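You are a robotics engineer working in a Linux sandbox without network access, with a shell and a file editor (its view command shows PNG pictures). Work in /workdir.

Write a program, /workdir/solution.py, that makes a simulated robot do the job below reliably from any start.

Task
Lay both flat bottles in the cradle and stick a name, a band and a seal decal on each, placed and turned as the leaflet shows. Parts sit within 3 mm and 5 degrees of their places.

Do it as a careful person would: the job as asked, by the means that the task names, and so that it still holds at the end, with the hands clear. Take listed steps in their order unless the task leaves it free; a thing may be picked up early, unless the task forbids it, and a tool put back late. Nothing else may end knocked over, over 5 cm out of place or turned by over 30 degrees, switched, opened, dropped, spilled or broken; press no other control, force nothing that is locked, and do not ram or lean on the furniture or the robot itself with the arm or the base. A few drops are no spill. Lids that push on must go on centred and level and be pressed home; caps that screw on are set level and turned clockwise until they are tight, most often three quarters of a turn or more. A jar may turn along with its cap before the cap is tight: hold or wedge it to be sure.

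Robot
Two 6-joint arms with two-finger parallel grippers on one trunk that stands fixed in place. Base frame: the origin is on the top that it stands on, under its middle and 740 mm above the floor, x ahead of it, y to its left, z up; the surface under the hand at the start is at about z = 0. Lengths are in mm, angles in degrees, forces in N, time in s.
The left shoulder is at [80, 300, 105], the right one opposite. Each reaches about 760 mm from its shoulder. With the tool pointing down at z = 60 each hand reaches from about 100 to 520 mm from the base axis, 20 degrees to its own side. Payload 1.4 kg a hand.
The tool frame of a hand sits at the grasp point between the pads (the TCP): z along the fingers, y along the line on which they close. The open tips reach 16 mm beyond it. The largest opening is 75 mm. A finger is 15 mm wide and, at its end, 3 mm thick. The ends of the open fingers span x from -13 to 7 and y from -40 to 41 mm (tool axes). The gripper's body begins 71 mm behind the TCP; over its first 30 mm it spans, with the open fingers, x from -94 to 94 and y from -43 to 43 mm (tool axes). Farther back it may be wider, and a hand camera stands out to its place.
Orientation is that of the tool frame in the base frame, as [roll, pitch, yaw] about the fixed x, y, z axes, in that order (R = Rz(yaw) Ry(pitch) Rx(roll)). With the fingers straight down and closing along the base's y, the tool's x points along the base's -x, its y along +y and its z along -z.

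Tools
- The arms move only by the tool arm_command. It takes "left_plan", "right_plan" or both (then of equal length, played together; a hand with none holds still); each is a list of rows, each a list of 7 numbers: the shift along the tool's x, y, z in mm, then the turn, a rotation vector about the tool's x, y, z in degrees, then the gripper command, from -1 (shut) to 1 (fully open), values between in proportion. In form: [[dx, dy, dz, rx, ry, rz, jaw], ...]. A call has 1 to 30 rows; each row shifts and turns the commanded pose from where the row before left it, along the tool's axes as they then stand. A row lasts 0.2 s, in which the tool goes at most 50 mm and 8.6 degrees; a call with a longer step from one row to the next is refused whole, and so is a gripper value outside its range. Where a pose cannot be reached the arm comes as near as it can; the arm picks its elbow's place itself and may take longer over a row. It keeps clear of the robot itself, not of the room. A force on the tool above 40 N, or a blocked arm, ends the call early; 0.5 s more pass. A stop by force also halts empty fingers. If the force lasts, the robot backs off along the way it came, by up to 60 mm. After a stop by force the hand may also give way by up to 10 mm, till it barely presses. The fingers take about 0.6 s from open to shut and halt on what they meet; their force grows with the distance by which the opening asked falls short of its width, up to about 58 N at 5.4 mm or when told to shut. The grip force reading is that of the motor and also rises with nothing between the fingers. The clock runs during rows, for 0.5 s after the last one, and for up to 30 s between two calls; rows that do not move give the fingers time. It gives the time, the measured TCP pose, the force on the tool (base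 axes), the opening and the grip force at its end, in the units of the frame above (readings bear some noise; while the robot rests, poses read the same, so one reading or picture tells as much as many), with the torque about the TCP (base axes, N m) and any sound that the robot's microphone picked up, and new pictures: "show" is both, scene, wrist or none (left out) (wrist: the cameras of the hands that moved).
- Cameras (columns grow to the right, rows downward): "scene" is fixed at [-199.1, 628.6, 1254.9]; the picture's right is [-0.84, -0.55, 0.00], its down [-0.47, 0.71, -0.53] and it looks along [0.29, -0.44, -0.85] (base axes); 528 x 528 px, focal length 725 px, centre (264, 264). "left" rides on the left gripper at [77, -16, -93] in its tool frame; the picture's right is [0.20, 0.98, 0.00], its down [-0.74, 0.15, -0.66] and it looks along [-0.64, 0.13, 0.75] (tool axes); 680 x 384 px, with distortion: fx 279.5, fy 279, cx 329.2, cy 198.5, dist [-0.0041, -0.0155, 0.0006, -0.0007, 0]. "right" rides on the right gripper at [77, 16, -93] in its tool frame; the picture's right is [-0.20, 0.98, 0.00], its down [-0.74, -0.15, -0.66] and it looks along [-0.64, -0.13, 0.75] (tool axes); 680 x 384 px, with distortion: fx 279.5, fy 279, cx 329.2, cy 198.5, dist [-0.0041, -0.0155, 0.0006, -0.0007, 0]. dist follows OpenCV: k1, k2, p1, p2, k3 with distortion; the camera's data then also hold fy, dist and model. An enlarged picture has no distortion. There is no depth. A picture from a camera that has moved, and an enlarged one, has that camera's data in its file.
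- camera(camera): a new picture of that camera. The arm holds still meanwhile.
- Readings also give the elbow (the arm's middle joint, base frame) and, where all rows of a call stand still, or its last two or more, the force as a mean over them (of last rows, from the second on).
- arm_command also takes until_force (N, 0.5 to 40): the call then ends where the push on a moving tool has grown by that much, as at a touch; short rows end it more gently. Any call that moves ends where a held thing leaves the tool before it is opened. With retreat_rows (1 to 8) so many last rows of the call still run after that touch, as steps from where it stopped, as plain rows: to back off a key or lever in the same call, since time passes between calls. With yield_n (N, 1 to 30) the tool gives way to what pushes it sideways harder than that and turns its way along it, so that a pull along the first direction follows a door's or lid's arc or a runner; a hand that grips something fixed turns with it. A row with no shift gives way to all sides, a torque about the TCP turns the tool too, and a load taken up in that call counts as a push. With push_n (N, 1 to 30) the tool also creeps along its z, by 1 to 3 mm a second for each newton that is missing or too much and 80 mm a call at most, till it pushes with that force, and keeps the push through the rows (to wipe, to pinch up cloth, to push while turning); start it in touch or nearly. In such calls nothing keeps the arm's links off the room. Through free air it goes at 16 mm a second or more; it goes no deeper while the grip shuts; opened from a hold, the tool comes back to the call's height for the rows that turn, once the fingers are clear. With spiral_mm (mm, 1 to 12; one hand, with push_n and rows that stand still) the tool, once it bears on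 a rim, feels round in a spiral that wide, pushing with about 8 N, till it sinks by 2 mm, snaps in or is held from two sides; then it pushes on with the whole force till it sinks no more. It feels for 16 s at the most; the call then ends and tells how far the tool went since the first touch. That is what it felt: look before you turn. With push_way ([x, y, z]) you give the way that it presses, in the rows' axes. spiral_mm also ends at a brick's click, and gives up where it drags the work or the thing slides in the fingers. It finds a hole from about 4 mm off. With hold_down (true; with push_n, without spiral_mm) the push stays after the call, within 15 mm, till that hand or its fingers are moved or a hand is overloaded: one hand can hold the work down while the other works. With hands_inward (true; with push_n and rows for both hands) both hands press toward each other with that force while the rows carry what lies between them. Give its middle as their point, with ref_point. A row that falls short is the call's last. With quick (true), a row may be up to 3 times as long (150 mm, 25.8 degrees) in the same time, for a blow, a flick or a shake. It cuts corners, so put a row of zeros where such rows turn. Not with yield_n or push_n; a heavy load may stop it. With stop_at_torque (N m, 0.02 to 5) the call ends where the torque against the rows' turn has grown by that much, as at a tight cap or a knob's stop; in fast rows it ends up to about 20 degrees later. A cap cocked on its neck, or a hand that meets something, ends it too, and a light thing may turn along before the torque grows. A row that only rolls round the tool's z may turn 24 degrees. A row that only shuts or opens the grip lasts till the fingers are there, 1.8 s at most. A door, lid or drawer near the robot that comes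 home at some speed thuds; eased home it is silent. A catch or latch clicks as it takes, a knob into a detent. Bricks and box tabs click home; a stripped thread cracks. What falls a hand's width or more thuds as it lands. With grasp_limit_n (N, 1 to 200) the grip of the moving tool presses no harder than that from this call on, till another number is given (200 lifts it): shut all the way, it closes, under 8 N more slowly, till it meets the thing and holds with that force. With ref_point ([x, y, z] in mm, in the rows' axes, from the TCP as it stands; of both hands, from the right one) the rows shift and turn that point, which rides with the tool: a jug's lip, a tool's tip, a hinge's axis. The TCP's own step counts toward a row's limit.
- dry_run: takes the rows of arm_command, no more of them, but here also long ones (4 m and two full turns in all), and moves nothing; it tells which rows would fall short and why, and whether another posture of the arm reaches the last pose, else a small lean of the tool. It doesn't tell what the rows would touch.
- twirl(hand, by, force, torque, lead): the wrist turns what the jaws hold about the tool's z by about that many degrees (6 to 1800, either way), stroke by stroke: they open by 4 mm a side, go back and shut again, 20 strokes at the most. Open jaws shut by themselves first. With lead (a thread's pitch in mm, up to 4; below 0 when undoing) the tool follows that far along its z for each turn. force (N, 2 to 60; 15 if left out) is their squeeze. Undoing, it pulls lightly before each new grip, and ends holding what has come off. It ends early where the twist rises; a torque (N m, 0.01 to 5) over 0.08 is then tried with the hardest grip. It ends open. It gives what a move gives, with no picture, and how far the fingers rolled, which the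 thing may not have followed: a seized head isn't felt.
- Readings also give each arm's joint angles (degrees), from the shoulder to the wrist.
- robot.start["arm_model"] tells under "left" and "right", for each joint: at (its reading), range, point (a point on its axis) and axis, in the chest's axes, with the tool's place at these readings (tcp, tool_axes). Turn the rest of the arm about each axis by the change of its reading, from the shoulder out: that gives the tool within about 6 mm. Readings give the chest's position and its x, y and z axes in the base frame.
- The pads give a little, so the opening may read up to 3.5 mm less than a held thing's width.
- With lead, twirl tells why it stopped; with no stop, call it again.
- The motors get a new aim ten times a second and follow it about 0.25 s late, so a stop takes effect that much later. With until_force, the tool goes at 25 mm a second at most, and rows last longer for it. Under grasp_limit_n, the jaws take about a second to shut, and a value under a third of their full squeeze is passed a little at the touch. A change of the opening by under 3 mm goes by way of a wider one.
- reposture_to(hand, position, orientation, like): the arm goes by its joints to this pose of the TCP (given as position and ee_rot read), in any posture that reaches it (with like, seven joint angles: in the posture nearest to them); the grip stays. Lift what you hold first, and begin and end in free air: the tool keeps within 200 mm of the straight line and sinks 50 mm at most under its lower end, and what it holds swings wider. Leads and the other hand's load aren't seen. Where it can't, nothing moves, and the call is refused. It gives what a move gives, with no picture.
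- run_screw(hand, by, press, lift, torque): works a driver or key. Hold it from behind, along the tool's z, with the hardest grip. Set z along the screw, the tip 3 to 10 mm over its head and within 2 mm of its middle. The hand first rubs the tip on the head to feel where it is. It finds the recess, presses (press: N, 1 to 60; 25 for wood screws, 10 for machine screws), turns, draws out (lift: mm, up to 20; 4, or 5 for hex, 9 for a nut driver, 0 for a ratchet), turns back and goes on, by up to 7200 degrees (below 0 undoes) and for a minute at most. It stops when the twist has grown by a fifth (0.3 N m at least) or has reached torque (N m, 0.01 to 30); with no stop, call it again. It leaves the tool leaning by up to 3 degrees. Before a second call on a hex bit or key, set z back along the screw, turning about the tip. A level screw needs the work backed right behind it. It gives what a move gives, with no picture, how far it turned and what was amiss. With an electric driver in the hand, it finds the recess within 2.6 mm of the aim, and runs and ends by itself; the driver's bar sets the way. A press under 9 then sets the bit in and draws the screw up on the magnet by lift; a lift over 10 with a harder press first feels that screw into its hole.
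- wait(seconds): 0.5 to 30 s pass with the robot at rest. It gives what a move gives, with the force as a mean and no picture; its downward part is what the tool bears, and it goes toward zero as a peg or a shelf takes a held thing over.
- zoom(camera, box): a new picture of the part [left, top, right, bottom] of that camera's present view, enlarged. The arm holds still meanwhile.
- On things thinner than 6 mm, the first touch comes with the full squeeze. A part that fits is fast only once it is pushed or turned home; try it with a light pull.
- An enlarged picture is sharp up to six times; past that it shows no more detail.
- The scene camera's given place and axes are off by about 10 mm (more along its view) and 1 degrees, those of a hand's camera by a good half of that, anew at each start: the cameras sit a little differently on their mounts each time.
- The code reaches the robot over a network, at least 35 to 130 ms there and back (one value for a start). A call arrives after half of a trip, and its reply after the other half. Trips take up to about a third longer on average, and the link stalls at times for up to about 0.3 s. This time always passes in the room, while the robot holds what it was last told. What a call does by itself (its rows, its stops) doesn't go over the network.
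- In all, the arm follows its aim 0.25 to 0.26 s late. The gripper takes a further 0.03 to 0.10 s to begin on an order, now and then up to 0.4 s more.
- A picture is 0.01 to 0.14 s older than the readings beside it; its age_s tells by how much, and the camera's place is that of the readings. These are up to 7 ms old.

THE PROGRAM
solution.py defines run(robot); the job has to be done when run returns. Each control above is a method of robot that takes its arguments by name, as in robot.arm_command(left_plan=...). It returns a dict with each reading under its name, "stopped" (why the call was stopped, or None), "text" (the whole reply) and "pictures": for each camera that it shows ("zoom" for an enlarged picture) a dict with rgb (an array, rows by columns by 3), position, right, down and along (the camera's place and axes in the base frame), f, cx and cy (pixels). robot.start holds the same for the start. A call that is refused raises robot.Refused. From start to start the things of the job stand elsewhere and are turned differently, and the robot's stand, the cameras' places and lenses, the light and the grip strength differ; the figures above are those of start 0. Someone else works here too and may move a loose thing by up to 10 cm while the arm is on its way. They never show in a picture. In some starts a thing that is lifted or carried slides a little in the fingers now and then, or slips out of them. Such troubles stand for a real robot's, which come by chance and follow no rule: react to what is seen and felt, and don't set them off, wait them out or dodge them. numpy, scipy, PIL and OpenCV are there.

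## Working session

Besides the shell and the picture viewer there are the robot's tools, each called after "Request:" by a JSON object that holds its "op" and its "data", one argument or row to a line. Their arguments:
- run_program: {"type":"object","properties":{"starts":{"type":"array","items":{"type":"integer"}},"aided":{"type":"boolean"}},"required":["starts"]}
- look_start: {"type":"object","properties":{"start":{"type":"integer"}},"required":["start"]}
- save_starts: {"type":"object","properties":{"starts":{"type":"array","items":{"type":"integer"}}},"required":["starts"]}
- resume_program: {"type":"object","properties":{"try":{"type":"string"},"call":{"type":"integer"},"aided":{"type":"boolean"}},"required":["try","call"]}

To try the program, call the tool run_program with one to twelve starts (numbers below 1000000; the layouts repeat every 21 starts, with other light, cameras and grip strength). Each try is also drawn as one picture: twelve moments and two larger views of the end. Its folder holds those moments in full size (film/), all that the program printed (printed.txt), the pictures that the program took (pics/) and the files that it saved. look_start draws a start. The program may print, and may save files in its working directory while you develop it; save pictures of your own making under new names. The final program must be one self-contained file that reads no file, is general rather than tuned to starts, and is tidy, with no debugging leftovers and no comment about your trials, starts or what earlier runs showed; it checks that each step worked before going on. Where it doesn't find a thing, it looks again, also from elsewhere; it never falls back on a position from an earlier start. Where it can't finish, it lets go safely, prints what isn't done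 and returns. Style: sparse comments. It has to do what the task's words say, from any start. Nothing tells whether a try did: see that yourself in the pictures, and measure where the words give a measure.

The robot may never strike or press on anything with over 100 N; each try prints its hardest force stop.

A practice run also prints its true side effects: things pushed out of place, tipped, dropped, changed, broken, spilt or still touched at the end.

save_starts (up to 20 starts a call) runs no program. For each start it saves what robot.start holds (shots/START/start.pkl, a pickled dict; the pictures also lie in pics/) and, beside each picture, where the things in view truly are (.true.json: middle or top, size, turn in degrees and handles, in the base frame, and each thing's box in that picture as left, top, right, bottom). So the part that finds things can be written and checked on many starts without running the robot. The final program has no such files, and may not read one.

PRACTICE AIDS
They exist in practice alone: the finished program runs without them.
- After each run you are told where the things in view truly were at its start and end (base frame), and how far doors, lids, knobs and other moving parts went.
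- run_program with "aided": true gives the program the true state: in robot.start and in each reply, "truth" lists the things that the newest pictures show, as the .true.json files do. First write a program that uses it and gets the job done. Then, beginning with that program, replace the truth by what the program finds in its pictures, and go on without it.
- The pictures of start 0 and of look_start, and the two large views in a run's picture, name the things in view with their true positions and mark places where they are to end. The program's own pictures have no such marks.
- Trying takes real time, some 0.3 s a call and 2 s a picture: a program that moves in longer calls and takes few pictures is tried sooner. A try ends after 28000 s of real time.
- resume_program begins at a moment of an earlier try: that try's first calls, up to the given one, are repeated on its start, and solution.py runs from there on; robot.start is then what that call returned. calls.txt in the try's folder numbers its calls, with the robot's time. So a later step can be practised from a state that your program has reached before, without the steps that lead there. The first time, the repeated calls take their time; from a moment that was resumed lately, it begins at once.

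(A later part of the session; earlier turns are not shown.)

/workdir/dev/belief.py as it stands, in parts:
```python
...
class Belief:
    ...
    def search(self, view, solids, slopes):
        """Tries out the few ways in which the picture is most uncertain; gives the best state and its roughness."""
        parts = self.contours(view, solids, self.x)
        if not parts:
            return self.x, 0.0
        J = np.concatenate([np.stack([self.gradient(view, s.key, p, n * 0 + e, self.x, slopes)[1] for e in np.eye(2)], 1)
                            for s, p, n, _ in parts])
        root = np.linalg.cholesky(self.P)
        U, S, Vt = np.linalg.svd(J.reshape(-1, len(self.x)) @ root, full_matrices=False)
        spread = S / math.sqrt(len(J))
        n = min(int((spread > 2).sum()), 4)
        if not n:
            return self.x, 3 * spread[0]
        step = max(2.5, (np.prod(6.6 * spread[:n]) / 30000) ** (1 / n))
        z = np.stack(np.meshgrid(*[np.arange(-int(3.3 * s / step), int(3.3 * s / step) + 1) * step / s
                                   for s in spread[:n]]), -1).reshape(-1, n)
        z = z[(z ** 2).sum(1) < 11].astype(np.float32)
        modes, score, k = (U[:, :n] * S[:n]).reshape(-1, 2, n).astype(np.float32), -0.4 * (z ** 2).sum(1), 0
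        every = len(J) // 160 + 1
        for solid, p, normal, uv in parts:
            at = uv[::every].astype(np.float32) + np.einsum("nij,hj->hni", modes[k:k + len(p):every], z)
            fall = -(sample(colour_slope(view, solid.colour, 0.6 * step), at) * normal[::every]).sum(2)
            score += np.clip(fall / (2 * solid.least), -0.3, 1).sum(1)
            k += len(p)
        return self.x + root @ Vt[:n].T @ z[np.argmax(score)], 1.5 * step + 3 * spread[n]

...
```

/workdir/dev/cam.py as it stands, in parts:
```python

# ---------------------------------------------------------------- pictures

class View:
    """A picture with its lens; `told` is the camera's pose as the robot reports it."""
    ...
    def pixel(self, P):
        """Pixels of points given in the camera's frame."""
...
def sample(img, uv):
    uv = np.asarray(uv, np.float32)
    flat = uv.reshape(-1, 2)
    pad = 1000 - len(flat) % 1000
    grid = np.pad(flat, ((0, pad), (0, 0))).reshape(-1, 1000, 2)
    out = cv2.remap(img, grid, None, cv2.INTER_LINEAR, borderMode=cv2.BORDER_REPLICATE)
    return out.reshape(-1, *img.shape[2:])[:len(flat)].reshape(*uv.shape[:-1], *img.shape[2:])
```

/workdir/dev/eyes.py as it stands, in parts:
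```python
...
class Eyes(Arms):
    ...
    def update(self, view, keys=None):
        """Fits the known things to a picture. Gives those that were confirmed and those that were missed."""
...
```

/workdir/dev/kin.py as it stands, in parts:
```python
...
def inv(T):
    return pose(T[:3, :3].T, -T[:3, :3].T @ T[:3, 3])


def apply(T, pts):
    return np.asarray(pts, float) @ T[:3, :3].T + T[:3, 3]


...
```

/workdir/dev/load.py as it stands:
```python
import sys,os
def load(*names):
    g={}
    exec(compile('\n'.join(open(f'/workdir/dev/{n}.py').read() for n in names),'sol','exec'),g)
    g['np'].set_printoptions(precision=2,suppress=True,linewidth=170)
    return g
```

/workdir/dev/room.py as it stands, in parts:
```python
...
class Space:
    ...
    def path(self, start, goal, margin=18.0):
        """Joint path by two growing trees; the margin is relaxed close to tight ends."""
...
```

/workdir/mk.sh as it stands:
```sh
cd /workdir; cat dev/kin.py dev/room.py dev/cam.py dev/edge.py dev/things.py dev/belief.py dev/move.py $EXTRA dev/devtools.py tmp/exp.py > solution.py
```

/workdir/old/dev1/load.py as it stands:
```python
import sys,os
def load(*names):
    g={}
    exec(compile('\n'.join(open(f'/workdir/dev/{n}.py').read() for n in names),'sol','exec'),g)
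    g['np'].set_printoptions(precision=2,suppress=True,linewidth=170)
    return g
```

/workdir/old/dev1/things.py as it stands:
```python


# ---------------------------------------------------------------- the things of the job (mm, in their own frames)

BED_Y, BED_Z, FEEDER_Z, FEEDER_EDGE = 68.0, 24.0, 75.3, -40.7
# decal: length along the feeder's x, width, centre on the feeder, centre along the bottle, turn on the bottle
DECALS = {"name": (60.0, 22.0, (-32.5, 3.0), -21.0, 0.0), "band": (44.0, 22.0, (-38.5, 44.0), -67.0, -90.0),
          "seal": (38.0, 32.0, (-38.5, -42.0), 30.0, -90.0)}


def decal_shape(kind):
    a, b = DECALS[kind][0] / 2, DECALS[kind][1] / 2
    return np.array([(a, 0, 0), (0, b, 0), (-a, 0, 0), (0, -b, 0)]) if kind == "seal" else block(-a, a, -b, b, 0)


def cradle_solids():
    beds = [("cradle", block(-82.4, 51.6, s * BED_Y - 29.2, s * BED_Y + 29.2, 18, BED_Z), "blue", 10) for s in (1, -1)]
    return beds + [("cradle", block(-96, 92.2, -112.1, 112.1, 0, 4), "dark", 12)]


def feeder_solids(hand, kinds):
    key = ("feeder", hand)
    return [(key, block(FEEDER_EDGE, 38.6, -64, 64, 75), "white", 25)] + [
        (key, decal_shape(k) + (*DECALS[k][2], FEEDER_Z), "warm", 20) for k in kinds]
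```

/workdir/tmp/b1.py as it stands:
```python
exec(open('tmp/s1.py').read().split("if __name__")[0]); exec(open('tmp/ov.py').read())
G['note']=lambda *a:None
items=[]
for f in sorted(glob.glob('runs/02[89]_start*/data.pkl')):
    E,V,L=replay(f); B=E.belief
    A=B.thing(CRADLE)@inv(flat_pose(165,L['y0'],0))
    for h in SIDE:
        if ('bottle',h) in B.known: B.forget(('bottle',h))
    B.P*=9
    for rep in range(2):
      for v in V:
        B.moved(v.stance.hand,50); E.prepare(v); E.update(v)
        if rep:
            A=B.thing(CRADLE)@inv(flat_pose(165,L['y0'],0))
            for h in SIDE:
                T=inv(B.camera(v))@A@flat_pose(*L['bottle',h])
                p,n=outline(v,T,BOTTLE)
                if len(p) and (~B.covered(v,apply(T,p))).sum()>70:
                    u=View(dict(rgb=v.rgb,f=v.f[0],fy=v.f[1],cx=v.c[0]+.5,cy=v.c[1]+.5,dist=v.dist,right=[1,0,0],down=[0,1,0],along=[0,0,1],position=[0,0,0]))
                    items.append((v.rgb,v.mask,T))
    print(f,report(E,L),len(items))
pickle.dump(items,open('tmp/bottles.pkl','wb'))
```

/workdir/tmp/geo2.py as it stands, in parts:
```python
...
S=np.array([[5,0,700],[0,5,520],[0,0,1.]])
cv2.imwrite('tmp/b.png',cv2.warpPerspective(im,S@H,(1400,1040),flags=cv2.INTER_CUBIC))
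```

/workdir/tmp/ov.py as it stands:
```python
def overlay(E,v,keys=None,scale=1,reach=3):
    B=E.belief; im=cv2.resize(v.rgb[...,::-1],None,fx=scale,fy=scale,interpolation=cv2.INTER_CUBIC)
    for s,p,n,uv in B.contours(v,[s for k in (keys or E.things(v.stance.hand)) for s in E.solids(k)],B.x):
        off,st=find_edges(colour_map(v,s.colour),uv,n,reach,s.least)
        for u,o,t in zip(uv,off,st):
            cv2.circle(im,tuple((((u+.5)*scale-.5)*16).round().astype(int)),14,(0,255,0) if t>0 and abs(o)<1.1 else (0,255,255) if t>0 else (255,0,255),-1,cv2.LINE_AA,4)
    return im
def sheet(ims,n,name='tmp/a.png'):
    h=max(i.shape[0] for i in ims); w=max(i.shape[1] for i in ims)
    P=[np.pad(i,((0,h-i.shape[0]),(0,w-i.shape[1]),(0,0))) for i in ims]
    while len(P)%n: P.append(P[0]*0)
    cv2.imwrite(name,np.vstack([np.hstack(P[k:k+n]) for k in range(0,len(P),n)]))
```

View /workdir/tmp/a.png

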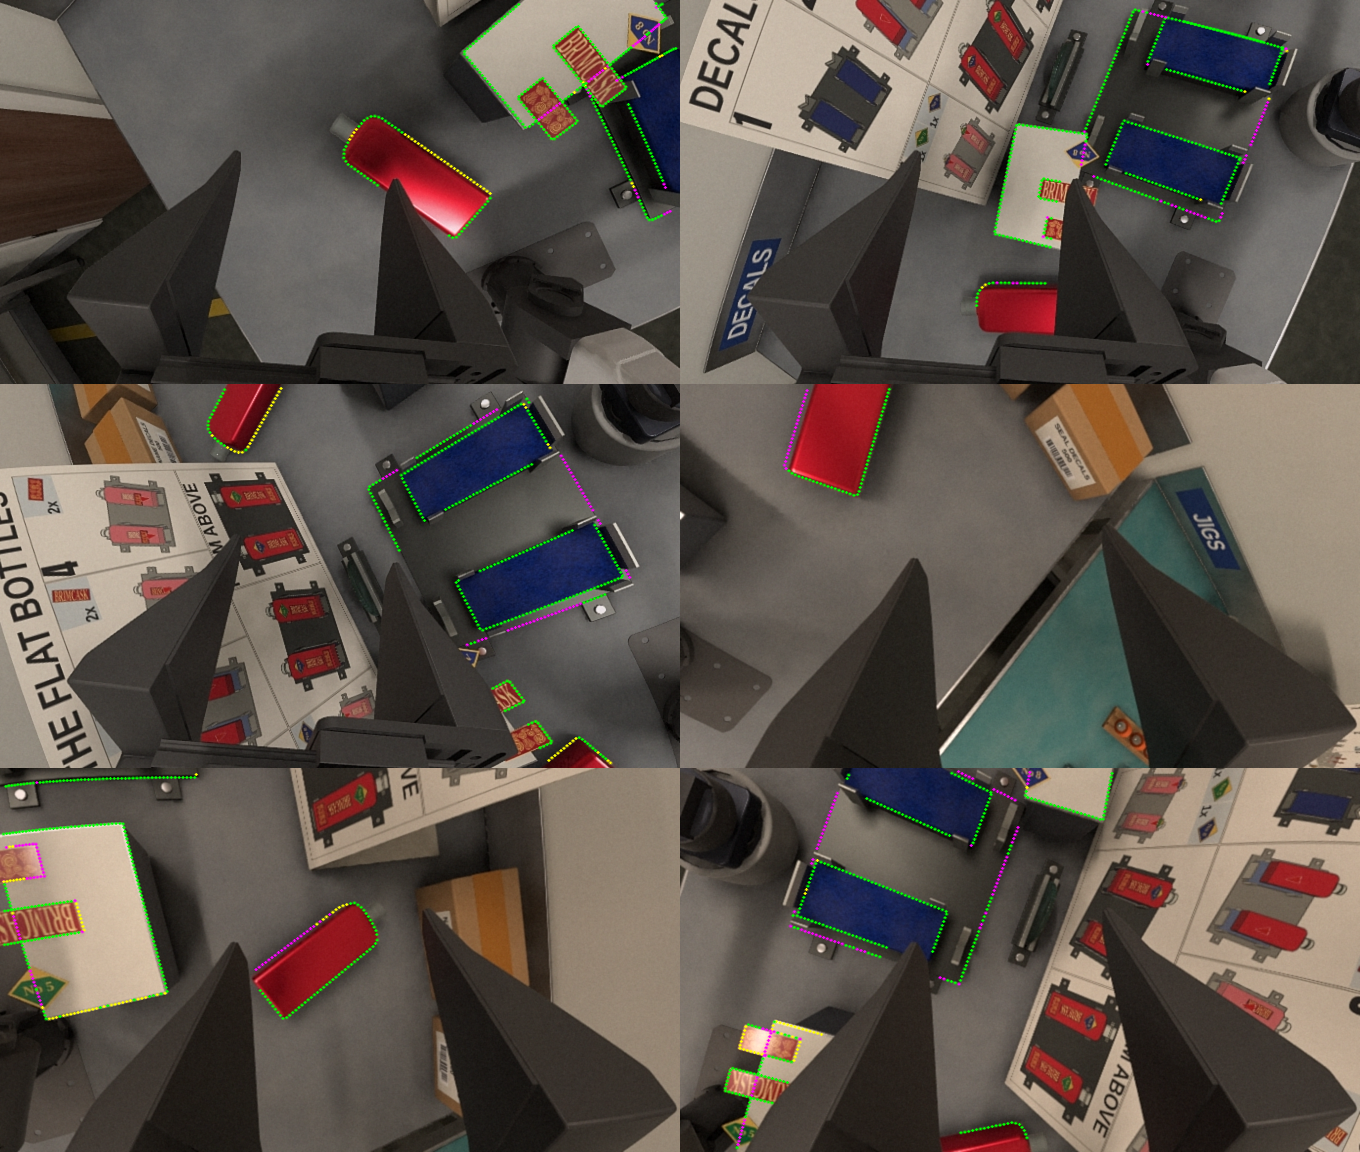

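```bash
cd /workdir && python3 - <<'E'
s=open('dev/belief.py').read()
s=s.replace('''        if not parts:
            return self.x, 0.0''','''        if sum(len(p) for _, p, _, _ in parts) < 12:
            return self.x, 0.0''')
open('dev/belief.py','w').write(s)
E
python3 tmp/b1.py | cut -c1-90 | tail -4; cat > tmp/b2.py <<'E'
import sys; sys.path.insert(0,'dev')
from load import load; G=load('kin','room','cam','edge','things'); globals().update(G)
import pickle
exec(open('tmp/ov.py').read())
I=pickle.load(open('tmp/bottles.pkl','rb')); lens=View(pickle.load(open('shots/0/start.pkl','rb'))['pictures']['left'])
ims=[]
for rgb,mask,T in I[:12]:
    X,Y=np.meshgrid(np.arange(-110,110,0.5),np.arange(50,-50,-0.5))
    im=sample(rgb,lens.pixel(apply(T,np.dstack([X,Y,X*0+17]))))[...,::-1].copy()
    c=inv(T)[:3,3].round(); cv2.putText(im,str(c),(3,14),0,0.5,(0,255,255),1); ims.append(im)
sheet(ims,3,'tmp/b.png')
E
python3 tmp/b2.py
```

```text
runs/029_start33/data.pkl gauge [-5.68 -3.96 -0.86]  fl [ 0.6 -0.1  0.3] fr [0.8 1.  0.6] 
runs/029_start37/data.pkl gauge [ 3.02 -0.39 -0.62]  fl [-0.1 -0.   0.1] fr [ 0.3  0.9 -0.
runs/029_start39/data.pkl gauge [19.07 -7.08 -3.02]  fl [-4.7 -0.5  0.4] fr [1.  0.8 0.2] 
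runs/029_start40/data.pkl gauge [0.77 0.06 0.65]  fl [ 0.  -0.2  0.2] fr [-0.   0.4 -0. ] 
```

View /workdir/tmp/b.png

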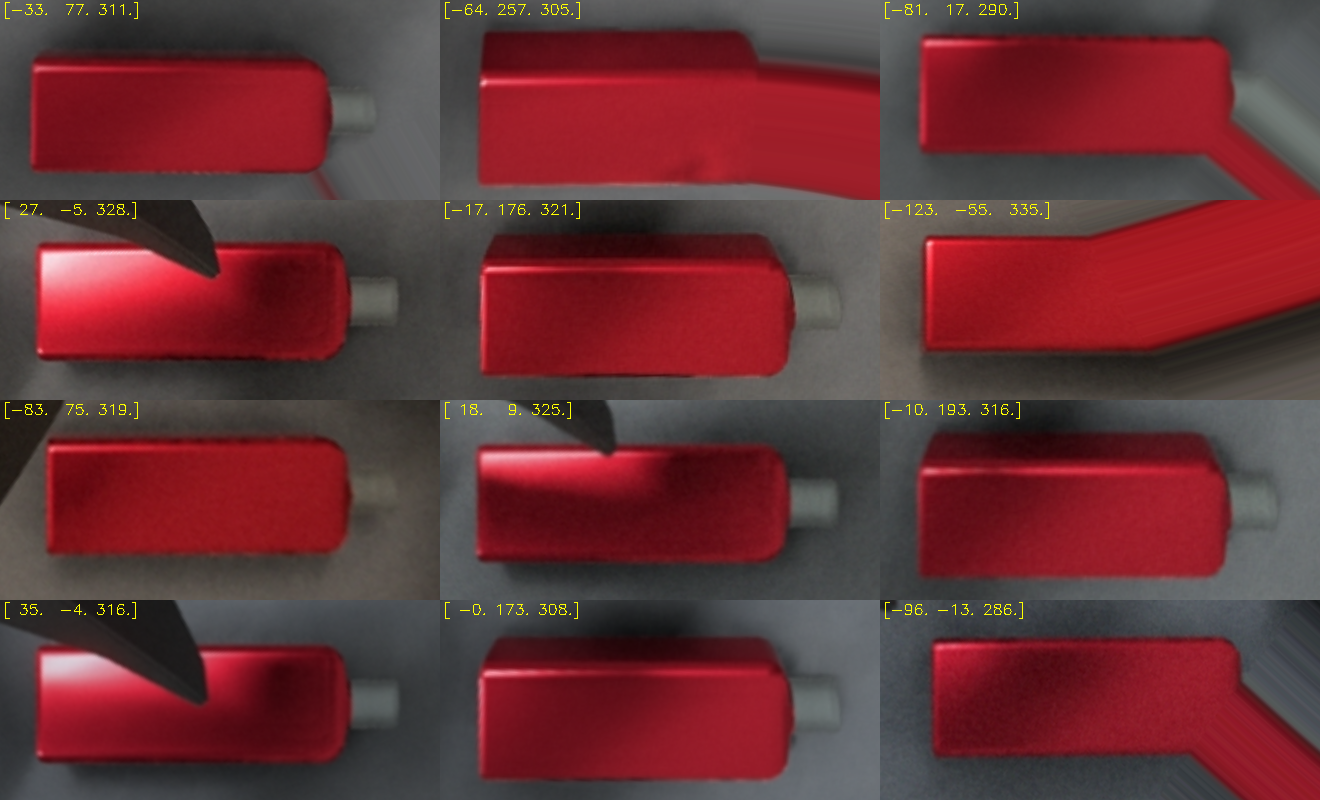

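```bash
cd /workdir && wc -l dev/*.py && cat mk.sh && cat dev/kin.py dev/room.py
```

```text
   90 dev/arm0.py
  201 dev/belief.py
   46 dev/cam.py
   12 dev/devtools.py
  100 dev/edge.py
  122 dev/eyes.py
  100 dev/kin.py
   19 dev/layouts.py
    6 dev/load.py
  158 dev/move.py
  246 dev/rig1.py
  127 dev/room.py
  114 dev/things.py
 1341 total
cd /workdir; cat dev/kin.py dev/room.py dev/cam.py dev/edge.py dev/things.py dev/belief.py dev/move.py $EXTRA dev/devtools.py tmp/exp.py > solution.py
import copy
import itertools
import math
from collections import namedtuple

import cv2
import numpy as np
from scipy.optimize import least_squares
from scipy.spatial.transform import Rotation

SIDE = {"left": 1, "right": -1}
OTHER = {"left": "right", "right": "left"}
LIMITS = np.array([[-148, 148], [-88, 118], [2, 175], [-88, 88], [2, 178], [-118, 118]], float)
WRIST_TO_TCP = np.array([44.0, 0.0, 166.3])


def rot(axis, deg):
    c, s = math.cos(math.radians(deg)), math.sin(math.radians(deg))
    if axis == "x":
        return np.array([[1, 0, 0], [0, c, -s], [0, s, c]])
    if axis == "y":
        return np.array([[c, 0, s], [0, 1, 0], [-s, 0, c]])
    return np.array([[c, -s, 0], [s, c, 0], [0, 0, 1]])


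def pose(R=None, p=(0, 0, 0)):
    T = np.eye(4)
    if R is not None:
        T[:3, :3] = R
    T[:3, 3] = p
    return T


def flat_pose(x, y, yaw, z=0.0):
    return pose(rot("z", yaw), (x, y, z))


def inv(T):
    return pose(T[:3, :3].T, -T[:3, :3].T @ T[:3, 3])


def apply(T, pts):
    return np.asarray(pts, float) @ T[:3, :3].T + T[:3, 3]


def twist(v):
    """Pose from a shift (mm) and a rotation vector (degrees)."""
    return pose(cv2.Rodrigues(np.radians(np.asarray(v[3:6], float)))[0], v[:3])


def untwist(T):
    return np.r_[T[:3, 3], np.degrees(Rotation.from_matrix(T[:3, :3]).as_rotvec())]


def yaw_of(T):
    return math.degrees(math.atan2(T[1, 0], T[0, 0]))


def wrap(deg):
    return (deg + 180.0) % 360.0 - 180.0


def link_frames(hand, q):
    """Frames after each joint, and the tool frame."""
    s = SIDE[hand]
    T1 = pose(rot("z", -s * q[0]), (60, 300 * s, 105))
    T2 = T1 @ pose(rot("y", q[1]), (20, 0, 0))
    T3 = T2 @ pose(rot("y", q[2]), (0, 0, 264))
    T4 = T3 @ pose(rot("y", q[3]), (-60, 0, 245))
    T5 = T4 @ pose(rot("x", s * (90 - q[4])), (0, 0, 74))
    T6 = T5 @ pose(rot("z", -s * q[5]))
    return [T1, T2, T3, T4, T5, T6, T6 @ pose(None, WRIST_TO_TCP)]


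def forward(hand, q):
    return link_frames(hand, q)[-1]


def inverse(hand, T):
    """Joint angles with the elbow up, or None where the wrist is out of reach."""
    s = SIDE[hand]
    w = T[:3, 3] - T[:3, :3] @ WRIST_TO_TCP - (60, 300 * s, 105)
    az = math.degrees(math.atan2(w[1], w[0]))
    M = rot("z", -az) @ T[:3, :3]
    side = math.degrees(math.asin(np.clip(-M[1, 2], -1, 1)))
    pitch = math.degrees(math.atan2(M[0, 2], M[2, 2]))
    pitch = (pitch + 30) % 360 - 30
    roll = math.degrees(math.atan2(M[1, 0], M[1, 1]))
    r = math.hypot(w[0], w[1]) - 20 - 74 * math.sin(math.radians(pitch))
    z = w[2] - 74 * math.cos(math.radians(pitch))
    a, b, d = 264.0, math.hypot(60, 245), math.hypot(r, z)
    if not abs(a - b) + 1 < d < a + b - 1:
        return None
    q2 = math.degrees(math.atan2(r, z) - math.acos((a * a + d * d - b * b) / (2 * a * d)))
    q3 = math.degrees(math.acos((d * d - a * a - b * b) / (2 * a * b)) + math.atan2(60, 245))
    return np.array([-s * az, q2, q3, pitch - q2 - q3, 90 - s * side, -s * roll])


def joint_room(q):
    return -99.0 if q is None else float(min((q - LIMITS[:, 0]).min(), (LIMITS[:, 1] - q).min()))


# ---------------------------------------------------------------- clearance and paths

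LINK_BALLS = [  # frame index, centre, radius
    (0, (0, 0, -65), 45), (0, (12, 0, -5), 50),
    (1, (0, 0, 55), 38), (1, (0, 0, 100), 34), (1, (0, 0, 145), 34), (1, (0, 0, 190), 36), (1, (0, 0, 230), 42),
    (2, (0, 0, 0), 48), (2, (-45, 0, 45), 42), (2, (-60, 0, 95), 30), (2, (-60, 0, 140), 28),
    (2, (-60, 0, 185), 30), (3, (0, 0, 0), 42), (3, (-35, 0, 40), 26), (3, (-58, 0, 74), 34),
    (3, (-82, 0, 74), 33), (5, (0, 0, 0), 34), (5, (0, 0, 32), 31), (5, (0, 0, 60), 31),
]
BODY_BALLS = [((x, y, -80), 15) for x in (-78, -52, -27, -3) for y in (-30, 0, 30)] + [
    ((-78, 0, -103), 16), ((5, 0, -120), 9), ((30, -6, -114), 9), ((55, -12, -108), 11), ((82, -17, -100), 19)]
BLADE_BALLS = [((1, 1.5, 11), 6), ((-1, 2, 1), 8), ((-3, 3, -11), 10), ((-3, 5, -26), 10), ((-18, 5, -26), 10),
               ((-3, 8, -43), 11), ((-28, 8, -43), 13), ((-3, 10, -60), 12), ((-28, 10, -60), 13),
               ((-52, 10, -58), 13), ((-75, 10, -64), 11)]
MAST = np.array([(0, 0, 10, 52), (0, 0, 55, 42)] + [(-0.36 * (z - 70), 0, z, 27) for z in range(90, 560, 30)], float)
N_LINK = len(LINK_BALLS)
N_TIP = 6  # the last balls are the ends of the two fingers
_link_frame = np.array([b[0] for b in LINK_BALLS])
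_link_point = np.array([b[1] for b in LINK_BALLS], float)


def hand_balls(hand, gap):
    blades = [(c[0], s * (c[1] + gap / 2), c[2], r) for c, r in BLADE_BALLS[::-1] for s in (1, -1)]
    return np.array([(c[0], c[1] * SIDE[hand], c[2], r) for c, r in BODY_BALLS] + blades, float)


def arm_balls(hand, q, tool):
    F = np.array(link_frames(hand, q))
    G = F[_link_frame]
    links = np.einsum("nij,nj->ni", G[:, :3, :3], _link_point) + G[:, :3, 3]
    return np.c_[np.r_[links, apply(F[-1], tool[:, :3])], np.r_[[b[2] for b in LINK_BALLS], tool[:, 3]]]


def ball_gaps(a, b):
    d = np.sqrt(((a[:, None, :3] - b[None, :, :3]) ** 2).sum(2))
    return (d - a[:, 3:] - b[:, 3]).min(1)


class Space:
    """Free space of one arm among boxes (pose, half sizes), the mast, the table and the other arm."""

    def __init__(self, hand, boxes, other, tool, base=np.eye(4), bias=np.zeros(6)):
        self.hand, self.tool, self.base, self.bias = hand, tool, base, bias
        self.into = np.array([inv(T) for T, _ in boxes])
        self.half = np.array([h for _, h in boxes], float)
        self.fixed = np.r_[MAST, other]

    def room_gaps(self, q):
        b = arm_balls(self.hand, q + self.bias, self.tool)[2:]
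        p = apply(self.base, b[:, :3])
        out = np.abs(p @ self.into[:, :3, :3].transpose(0, 2, 1) + self.into[:, None, :3, 3]) - self.half[:, None]
        d = np.linalg.norm(np.maximum(out, 0), axis=2) + np.minimum(out.max(2), 0)
        return np.minimum(d.min(0), p[:, 2]) - b[:, 3]

    def robot_gaps(self, q):
        b = arm_balls(self.hand, q, self.tool)
        gaps = ball_gaps(b[2:], self.fixed)
        gaps[11:] = np.minimum(gaps[11:], ball_gaps(b[13:], b[:7]))
        gaps[N_LINK - 2:] = np.minimum(gaps[N_LINK - 2:], ball_gaps(b[N_LINK:], b[7:11]))
        return gaps

    def clearance(self, q, tips=True):
        if joint_room(q) < 1.5:
            return -99.0
        room = self.room_gaps(q)
        return float(min(room.min() if tips else room[:-N_TIP].min(), self.robot_gaps(q).min() - 4))

    def line_free(self, a, b, need):
        n = int(np.abs((b - a) * (1, 1, 1, 0.7, 0.5, 0.4)).max() / 1.6) + 1
        order = sorted(range(1, n + 1), key=lambda k: -(k & -k))
        return all(self.clearance(a + (b - a) * k / n) >= need(a + (b - a) * k / n) for k in order)

    def path(self, start, goal, margin=18.0):
        """Joint path by two growing trees; the margin is relaxed close to tight ends."""
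        ends = [(q, min(self.clearance(q), margin) - 1.5) for q in (start, goal)]

        def need(q):
            return min([margin] + [c + 0.8 * max(np.abs(q - e).max() - 3, 0) for e, c in ends])

        if self.line_free(start, goal, need):
            return [start, goal]
        rng = np.random.default_rng(1)
        low = np.maximum(np.minimum(start, goal) - (35, 45, 35, 50, 40, 50), LIMITS[:, 0] + 4)
        high = np.minimum(np.maximum(start, goal) + (35, 15, 25, 25, 40, 50), LIMITS[:, 1] - 4)
        trees = [([start], [-1]), ([goal], [-1])]

        def grow(tree, target, reach):
            nodes, parents = tree
            i = int(np.argmin(np.linalg.norm(np.array(nodes) - target, axis=1)))
            step = target - nodes[i]
            new = nodes[i] + step * min(1.0, reach / (np.linalg.norm(step) + 1e-9))
            if not self.line_free(nodes[i], new, need):
                return False
            nodes.append(new)
            parents.append(i)
            return True

        def chain(tree):
            i, out = len(tree[0]) - 1, []
            while i >= 0:
                out.append(tree[0][i])
                i = tree[1][i]
            return out

        for k in range(900):
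            a, b = trees[k % 2], trees[1 - k % 2]
            if grow(a, rng.uniform(low, high), rng.choice((12, 30, 60))) and grow(b, a[0][-1], 1e3):
                way = chain(trees[0])[::-1] + chain(trees[1])[1:]
                break
        else:
            return None
        for _ in range(25):
            if len(way) < 3:
                break
            i, j = sorted(rng.choice(len(way) - 1, 2, replace=False))
            a, b = (way[n] + (way[n + 1] - way[n]) * rng.choice((0, rng.random(), 1)) for n in (i, j))
            if self.line_free(a, b, need):
                way = way[:i + 1] + [a, b] + way[j + 1:]
                way = [q for n, q in enumerate(way) if n == 0 or np.abs(q - way[n - 1]).max() > 1e-6]
        return way


def box(T, low, high):
    low, high = np.array(low, float), np.array(high, float)
    return T @ pose(None, (low + high) / 2), (high - low) / 2
```

```bash
cd /workdir && cat dev/cam.py dev/edge.py dev/things.py
```

```text
# ---------------------------------------------------------------- pictures

class View:
    """A picture with its lens; `told` is the camera's pose as the robot reports it."""

    def __init__(self, pic, stance=None):
        self.rgb = np.asarray(pic["rgb"])
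        self.f = np.array([pic["f"], pic.get("fy", pic["f"])], float)
        self.c = np.array([pic["cx"], pic["cy"]], float) - 0.5
        self.dist = np.array(pic["dist"], float) if pic.get("dist") is not None else np.zeros(5)
        u, _, vt = np.linalg.svd(np.c_[pic["right"], pic["down"], pic["along"]])
        self.told = pose(u @ vt, pic["position"])
        self.size = np.array(self.rgb.shape[1::-1])
        self.stance, self.maps = stance, {}
        self.mask, self.screens, self.balls = np.zeros(self.rgb.shape[:2], np.float32), [], MAST

    def pixel(self, P):
        """Pixels of points given in the camera's frame."""
        xy = P[..., :2] / np.maximum(P[..., 2:], 1e-3)
        if self.dist.any():
            k1, k2, p1, p2, k3 = self.dist
            x, y = xy[..., 0], xy[..., 1]
            r2 = np.minimum(x * x + y * y, 2.6)
            k = 1 + r2 * (k1 + r2 * (k2 + r2 * k3))
            xy = np.stack([x * k + 2 * p1 * x * y + p2 * (r2 + 2 * x * x),
                           y * k + p1 * (r2 + 2 * y * y) + 2 * p2 * x * y], -1)
        return xy * self.f + self.c

    def rays(self, uv):
        K = np.array([[self.f[0], 0, self.c[0]], [0, self.f[1], self.c[1]], [0, 0, 1]])
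        xy = cv2.undistortPoints(np.asarray(uv, float).reshape(-1, 1, 2), K, self.dist).reshape(-1, 2)
        return np.c_[xy, np.ones(len(xy))]

    def inside(self, uv, edge=1):
        return ((uv >= edge) & (uv <= self.size - 1 - edge)).all(-1)


def sample(img, uv):
    uv = np.asarray(uv, np.float32)
    flat = uv.reshape(-1, 2)
    pad = 1000 - len(flat) % 1000
    grid = np.pad(flat, ((0, pad), (0, 0))).reshape(-1, 1000, 2)
    out = cv2.remap(img, grid, None, cv2.INTER_LINEAR, borderMode=cv2.BORDER_REPLICATE)
    return out.reshape(-1, *img.shape[2:])[:len(flat)].reshape(*uv.shape[:-1], *img.shape[2:])


def colour_map(view, name):
    """A picture in which things of the named colour are high."""
    if name not in view.maps:
        r, g, b = np.moveaxis(view.rgb.astype(np.float32), 2, 0)
        view.maps[name] = cv2.GaussianBlur({
            "blue": lambda: b - 0.5 * (r + g),
            "red": lambda: 150 * (r - 0.5 * (g + b)) / (r + 60),
            "warm": lambda: r - b,
            "green": lambda: g,
            "white": lambda: np.minimum(np.minimum(r, g), b),
            "dark": lambda: -(r + g + b) / 3,
        }[name](), (0, 0), 0.6)
    return view.maps[name]


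def colour_slope(view, name, blur):
    """Gradient of a colour map, scaled so that a step edge gives its height."""
    if (name, blur) not in view.maps:
        smooth = cv2.GaussianBlur(colour_map(view, name), (0, 0), blur)
        view.maps[name, blur] = np.dstack(np.gradient(smooth)[::-1]) * np.float32(2.5 * blur + 1)
    return view.maps[name, blur]


def block(x0, x1, y0, y1, z0, z1=None):
    zs = (z0,) if z1 is None else (z0, z1)
    return np.array([(x, y, z) for z in zs for x, y in ((x0, y0), (x1, y0), (x1, y1), (x0, y1))], float)


def outline(view, T, corners, spacing=4.0):
    """Points on the silhouette of a convex solid, with their outward normals in the picture."""
    P, none = apply(T, corners), (np.zeros((0, 3)), np.zeros((0, 2)))
    if P[:, 2].min() < 8:
        return none
    xy = P[:, :2] / P[:, 2:]
    i = cv2.convexHull(xy.astype(np.float32), returnPoints=False).ravel()
    j = np.roll(i, -1)
    run = np.r_[0, np.cumsum(np.linalg.norm(xy[j] - xy[i], axis=1) * view.f[0])]
    at = np.arange(spacing / 2, run[-1], max(spacing, run[-1] / 400))
    if len(at) < 3:
        return none
    k = np.searchsorted(run, at) - 1
    i, j, s = i[k], j[k], (at - run[k]) / (run[k + 1] - run[k])
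    t = (s * P[i, 2] / (s * P[i, 2] + (1 - s) * P[j, 2]))[:, None]
    Q = P[i] + (P[j] - P[i]) * t
    uv = view.pixel(Q)
    d = view.pixel(Q + (P[j] - P[i]) * 1e-3) - uv
    normal = np.c_[d[:, 1], -d[:, 0]] / (np.linalg.norm(d, axis=1)[:, None] + 1e-12)
    keep = view.inside(uv, 3) & ((Q[:, :2] ** 2).sum(1) < 2.4 * Q[:, 2] ** 2)
    return (corners[i] + (corners[j] - corners[i]) * t)[keep], normal[keep]


def behind_boxes(Q, boxes):
    """Which points lie behind one of the boxes; all in the camera's frame."""
    out = np.zeros(len(Q), bool)
    for T, half in boxes:
        a, d = -T[:3, 3] @ T[:3, :3], Q @ T[:3, :3]
        d = np.where(np.abs(d) < 1e-9, 1e-9, d)
        t0, t1 = (-half - a) / d, (half - a) / d
        enter, leave = np.minimum(t0, t1).max(1), np.maximum(t0, t1).min(1)
        out |= (enter < leave) & (leave > 0) & (enter < 1 - 1.5 / np.linalg.norm(d, axis=1))
    return out


def behind_balls(Q, balls):
    t = np.clip(Q @ balls[:, :3].T / (Q ** 2).sum(1)[:, None], 0, 1)
    return (np.linalg.norm(Q[:, None] * t[..., None] - balls[:, :3], axis=2) < balls[:, 3]).any(1)


def find_edges(img, uv, normal, reach, least):
    """Offsets along the normals to where the picture falls most steeply, with how steeply."""
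    steps = np.arange(-reach - 2, reach + 2.01, 0.5)
    along = np.c_[-normal[:, 1], normal[:, 0]]
    line = uv[:, None] + normal[:, None] * steps[None, :, None]
    profile = sum(sample(img, line + along[:, None] * k) for k in (-1, 0, 1)) / 3
    fall = (profile[:, :-4] - profile[:, 4:] + profile[:, 1:-3] - profile[:, 3:-1]) / 1.5
    steps = steps[2:-2]
    peak = (fall[:, 1:-1] >= fall[:, :-2]) & (fall[:, 1:-1] >= fall[:, 2:])
    k = np.argmax(fall[:, 1:-1] * peak * np.exp(-0.7 * (steps[1:-1] / reach) ** 2), axis=1) + 1
    n = np.arange(len(uv))
    a, b, c = fall[n, k - 1], fall[n, k], fall[n, k + 1]
    offset = steps[k] + 0.25 * np.clip((a - c) / np.minimum(a - 2 * b + c, -1e-6), -1, 1)
    return offset, np.where(peak[n, k - 1] & (b > least), b, 0.0)


BLADE = np.array([(7, 0, 16), (7, 3, 16), (-6, 0, 16), (-6, 3, 16), (8, 0, -66), (8, 19, -66), (-60, 0, -50),
                  (-88, 0, -66), (-88, 19, -66)], float)


def finger_mask(view, mount, gap, pad=3.0):
    """Where the hand's own fingers and rail stand in its picture."""
    mask = np.zeros(view.rgb.shape[:2], np.uint8)
    parts = [(BLADE + (0, gap / 2, 0)) * (1, s, 1) for s in (1, -1)]
    for corners in parts + [block(-90, 10, -gap / 2 - 22, gap / 2 + 22, -80, -62)]:
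        P = apply(inv(mount), corners)
        uv = P[:, :2] / np.maximum(P[:, 2:], 5) * view.f + view.c
        cv2.fillConvexPoly(mask, cv2.convexHull(np.clip(uv, -9000, 9000).astype(np.int32)), 1)
    size = 2 * int(pad * view.f[0] / 130) + 1
    return cv2.dilate(mask, np.ones((size, size), np.uint8)).astype(np.float32)


# ---------------------------------------------------------------- the things of the job (mm, in their own frames)

Solid = namedtuple("Solid", "key corners colour least cut", defaults=[-1e9])
Decal = namedtuple("Decal", "length width on_feeder along turn")

CRADLE = ("cradle",)
BED_Y, BED_Z, LINER_Z, FEEDER_EDGE = 68.0, 24.0, 75.0, -40.7
DECALS = {"name": Decal(60.0, 22.0, (-32.5, 3.0), -21.0, 0.0), "band": Decal(44.0, 22.0, (-38.5, 44.0), -67.0, -90.0),
          "seal": Decal(38.0, 32.0, (-38.5, -42.0), 30.0, -90.0)}
FINGER = np.array([(5, 0, 16), (5, 1.8, 16), (-7, 2, 16), (-7, 0, 16),
                   (7, 0, -6), (7, 5.1, -6), (-19.4, 5.8, -6), (-19.4, -1.3, -6)])
# cuts across the bottle's body: place along it, half width, half height, radius of the corners
BOTTLE_CUTS = [(-87, 27.5, 15.5, 4), (-85, 29, 17, 5), (48, 29, 17, 5), (56, 26.5, 15, 6), (60.5, 20, 13, 8), (62, 12, 11, 10)]


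def bottle_shape(cuts=BOTTLE_CUTS):
    turns = np.radians([0, 30, 60, 90])
    return np.array([(x, s * (w - r + r * math.cos(a)), 17 + t * (h - r + r * math.sin(a)))
                     for x, w, h, r in cuts for a in turns for s in (1, -1) for t in (1, -1)])


BOTTLE = bottle_shape()


def decal_shape(kind):
    a, b = DECALS[kind].length / 2, DECALS[kind].width / 2
    return np.array([(a, 0, 0), (0, b, 0), (-a, 0, 0), (0, -b, 0)]) if kind == "seal" else block(-a, a, -b, b, 0)


def finger_solids(hand, gap):
    return [Solid(("fingers", hand), (FINGER + (0, gap / 2, 0)) * (1, s, 1), "dark", 10, -3.0) for s in (1, -1)]


def cradle_solids():
    beds = [Solid(CRADLE, block(-82.4, 51.6, s * BED_Y - 29.2, s * BED_Y + 29.2, 18, BED_Z), "blue", 10) for s in (1, -1)]
    return beds + [Solid(CRADLE, block(-96, 92.2, -112.1, 112.1, 0, 4), "dark", 12)]


def feeder_solids(side, kinds):
    key = ("feeder", side)
    return [Solid(key, block(FEEDER_EDGE, 38.6, -64, 64, LINER_Z), "white", 25)] + [
        Solid(key, decal_shape(k) + (*DECALS[k].on_feeder, LINER_Z + 0.3), "warm", 20) for k in kinds]


def screens_of(key):
    """Boxes just inside a thing, which hide what lies behind it."""
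    here = np.eye(4)
    if key[0] == "feeder":
        return [box(here, (-38, -63, 0), (37, 63, 73))]
    if key[0] != "cradle":
        return [box(here, (-85, -26, 2), (50, 26, 32))]
    guides = [box(here, (x - 9, y - 4, 0), (x + 9, y + 4, 42)) for x in (40, -72) for y in (102, 34, -34, -102)]
    return guides + [box(here, (-92, y - 23, 0), (-85, y + 23, 42)) for y in (BED_Y, -BED_Y)]


# ---------------------------------------------------------------- finding things in a plan view

CELL = 3.0
PLAN = np.stack(np.meshgrid(np.arange(-30, 600, CELL), np.arange(-660, 660, CELL), indexing="ij"), -1)


def plan_view(view, camera, z):
    """How much each cell of a level plane looks red, blue, white or warm: 0 to 1, and where it is in sight."""
    Q = apply(inv(camera), np.dstack([PLAN, np.full(PLAN.shape[:2], z)]))
    uv = view.pixel(Q)
    seen = view.inside(uv) & ((Q[..., :2] ** 2).sum(2) < 2.4 * Q[..., 2] ** 2) & (Q[..., 2] > 0)
    seen &= sample(view.mask, uv) < 0.5
    r, g, b = np.moveaxis(sample(cv2.GaussianBlur(view.rgb.astype(np.float32), (0, 0), 0.9), uv), 2, 0)
    pale = np.minimum(np.minimum(r, g), b)
    near = seen & (PLAN[..., 0] < 380) & (np.abs(PLAN[..., 1]) < 540) & (np.maximum(r, b) < 1.6 * pale)
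    table = np.percentile(pale[near], 55) if near.sum() > 200 else 110.0
    looks = {"red": ((r - np.maximum(g, b)) / (r + 20) - 0.22) / 0.15,
             "blue": ((b - np.maximum(r, g)) / (b + 15) - 0.2) / 0.15,
             "white": (pale / table - 1.15) / 0.25, "warm": ((r - b) / (r + 20) - 0.2) / 0.15}
    return {name: np.clip(v, 0, 1).astype(np.float32) for name, v in looks.items()}, seen


def pattern(kind, stock=()):
    """Level of a thing's top, and rectangles (x0, x1, y0, y1) that must (+) or must not (-) have a look."""
    if kind == "bottle":
        return 24.0, [("red", -1, (-97, 71, -40, 40)), ("red", 1, (-87, 61, -30, 30))]
    if kind == "cradle":
        return BED_Z, [("blue", w, (-82 - e, 52 + e, y - 29 - e, y + 29 + e)) for y in (BED_Y, -BED_Y)
                       for w, e in ((-1, 10), (1, 0))]
    if kind == "leaflet":
        return 2.0, [("white", -1, (-24, 12, -240, 240)), ("white", 1, (0, 18, -210, 210))]
    parts = [("white", -1, (-51, 49, -74, 74)), ("white", 1, (-41, 39, -64, 64))]
    for d in (DECALS[k] for k in stock if k != "seal"):
        (x, y), a, b = d.on_feeder, d.length / 2, d.width / 2
        parts += [("white", 0, (x - a, x + a, y - b, y + b)), ("warm", 2, (x - a, x + a, y - b, y + b))]
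    return LINER_Z, parts


def best_match(plans, parts, yaws, region):
    """Place (x, y, yaw) where the pattern fits best, and how well, from 0 to 1 for a whole and flawless one."""
    n = int(max(math.hypot(max(map(abs, r[:2])), max(map(abs, r[2:]))) for *_, r in parts) / CELL) + 1
    u, v = np.meshgrid(*[np.arange(-n, n + 1) * CELL] * 2, indexing="ij")
    count = np.maximum(sum(seen for _, seen in plans), 1)
    signs = {name: (sum((2 * looks[name] - 1) * seen for looks, seen in plans) / count).astype(np.float32)
             for name, *_ in parts}
    best = (-1.0, None)
    for yaw in yaws:
        c, s = math.cos(math.radians(yaw)), math.sin(math.radians(yaw))
        x, y = c * u + s * v, c * v - s * u
        kernels = {name: np.zeros(u.shape, np.float32) for name in signs}
        for name, weight, (x0, x1, y0, y1) in parts:
            kernels[name][(x >= x0) & (x <= x1) & (y >= y0) & (y <= y1)] = weight
        score = sum(cv2.filter2D(signs[name], -1, k, borderType=cv2.BORDER_CONSTANT) for name, k in kernels.items())
        score = np.where(region, score, -1e9) / sum(np.abs(k).sum() for k in kernels.values())
        i = np.unravel_index(np.argmax(score), score.shape)
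        best = max(best, (float(score[i]), (*PLAN[i], yaw)), key=lambda b: b[0])
    return best
```

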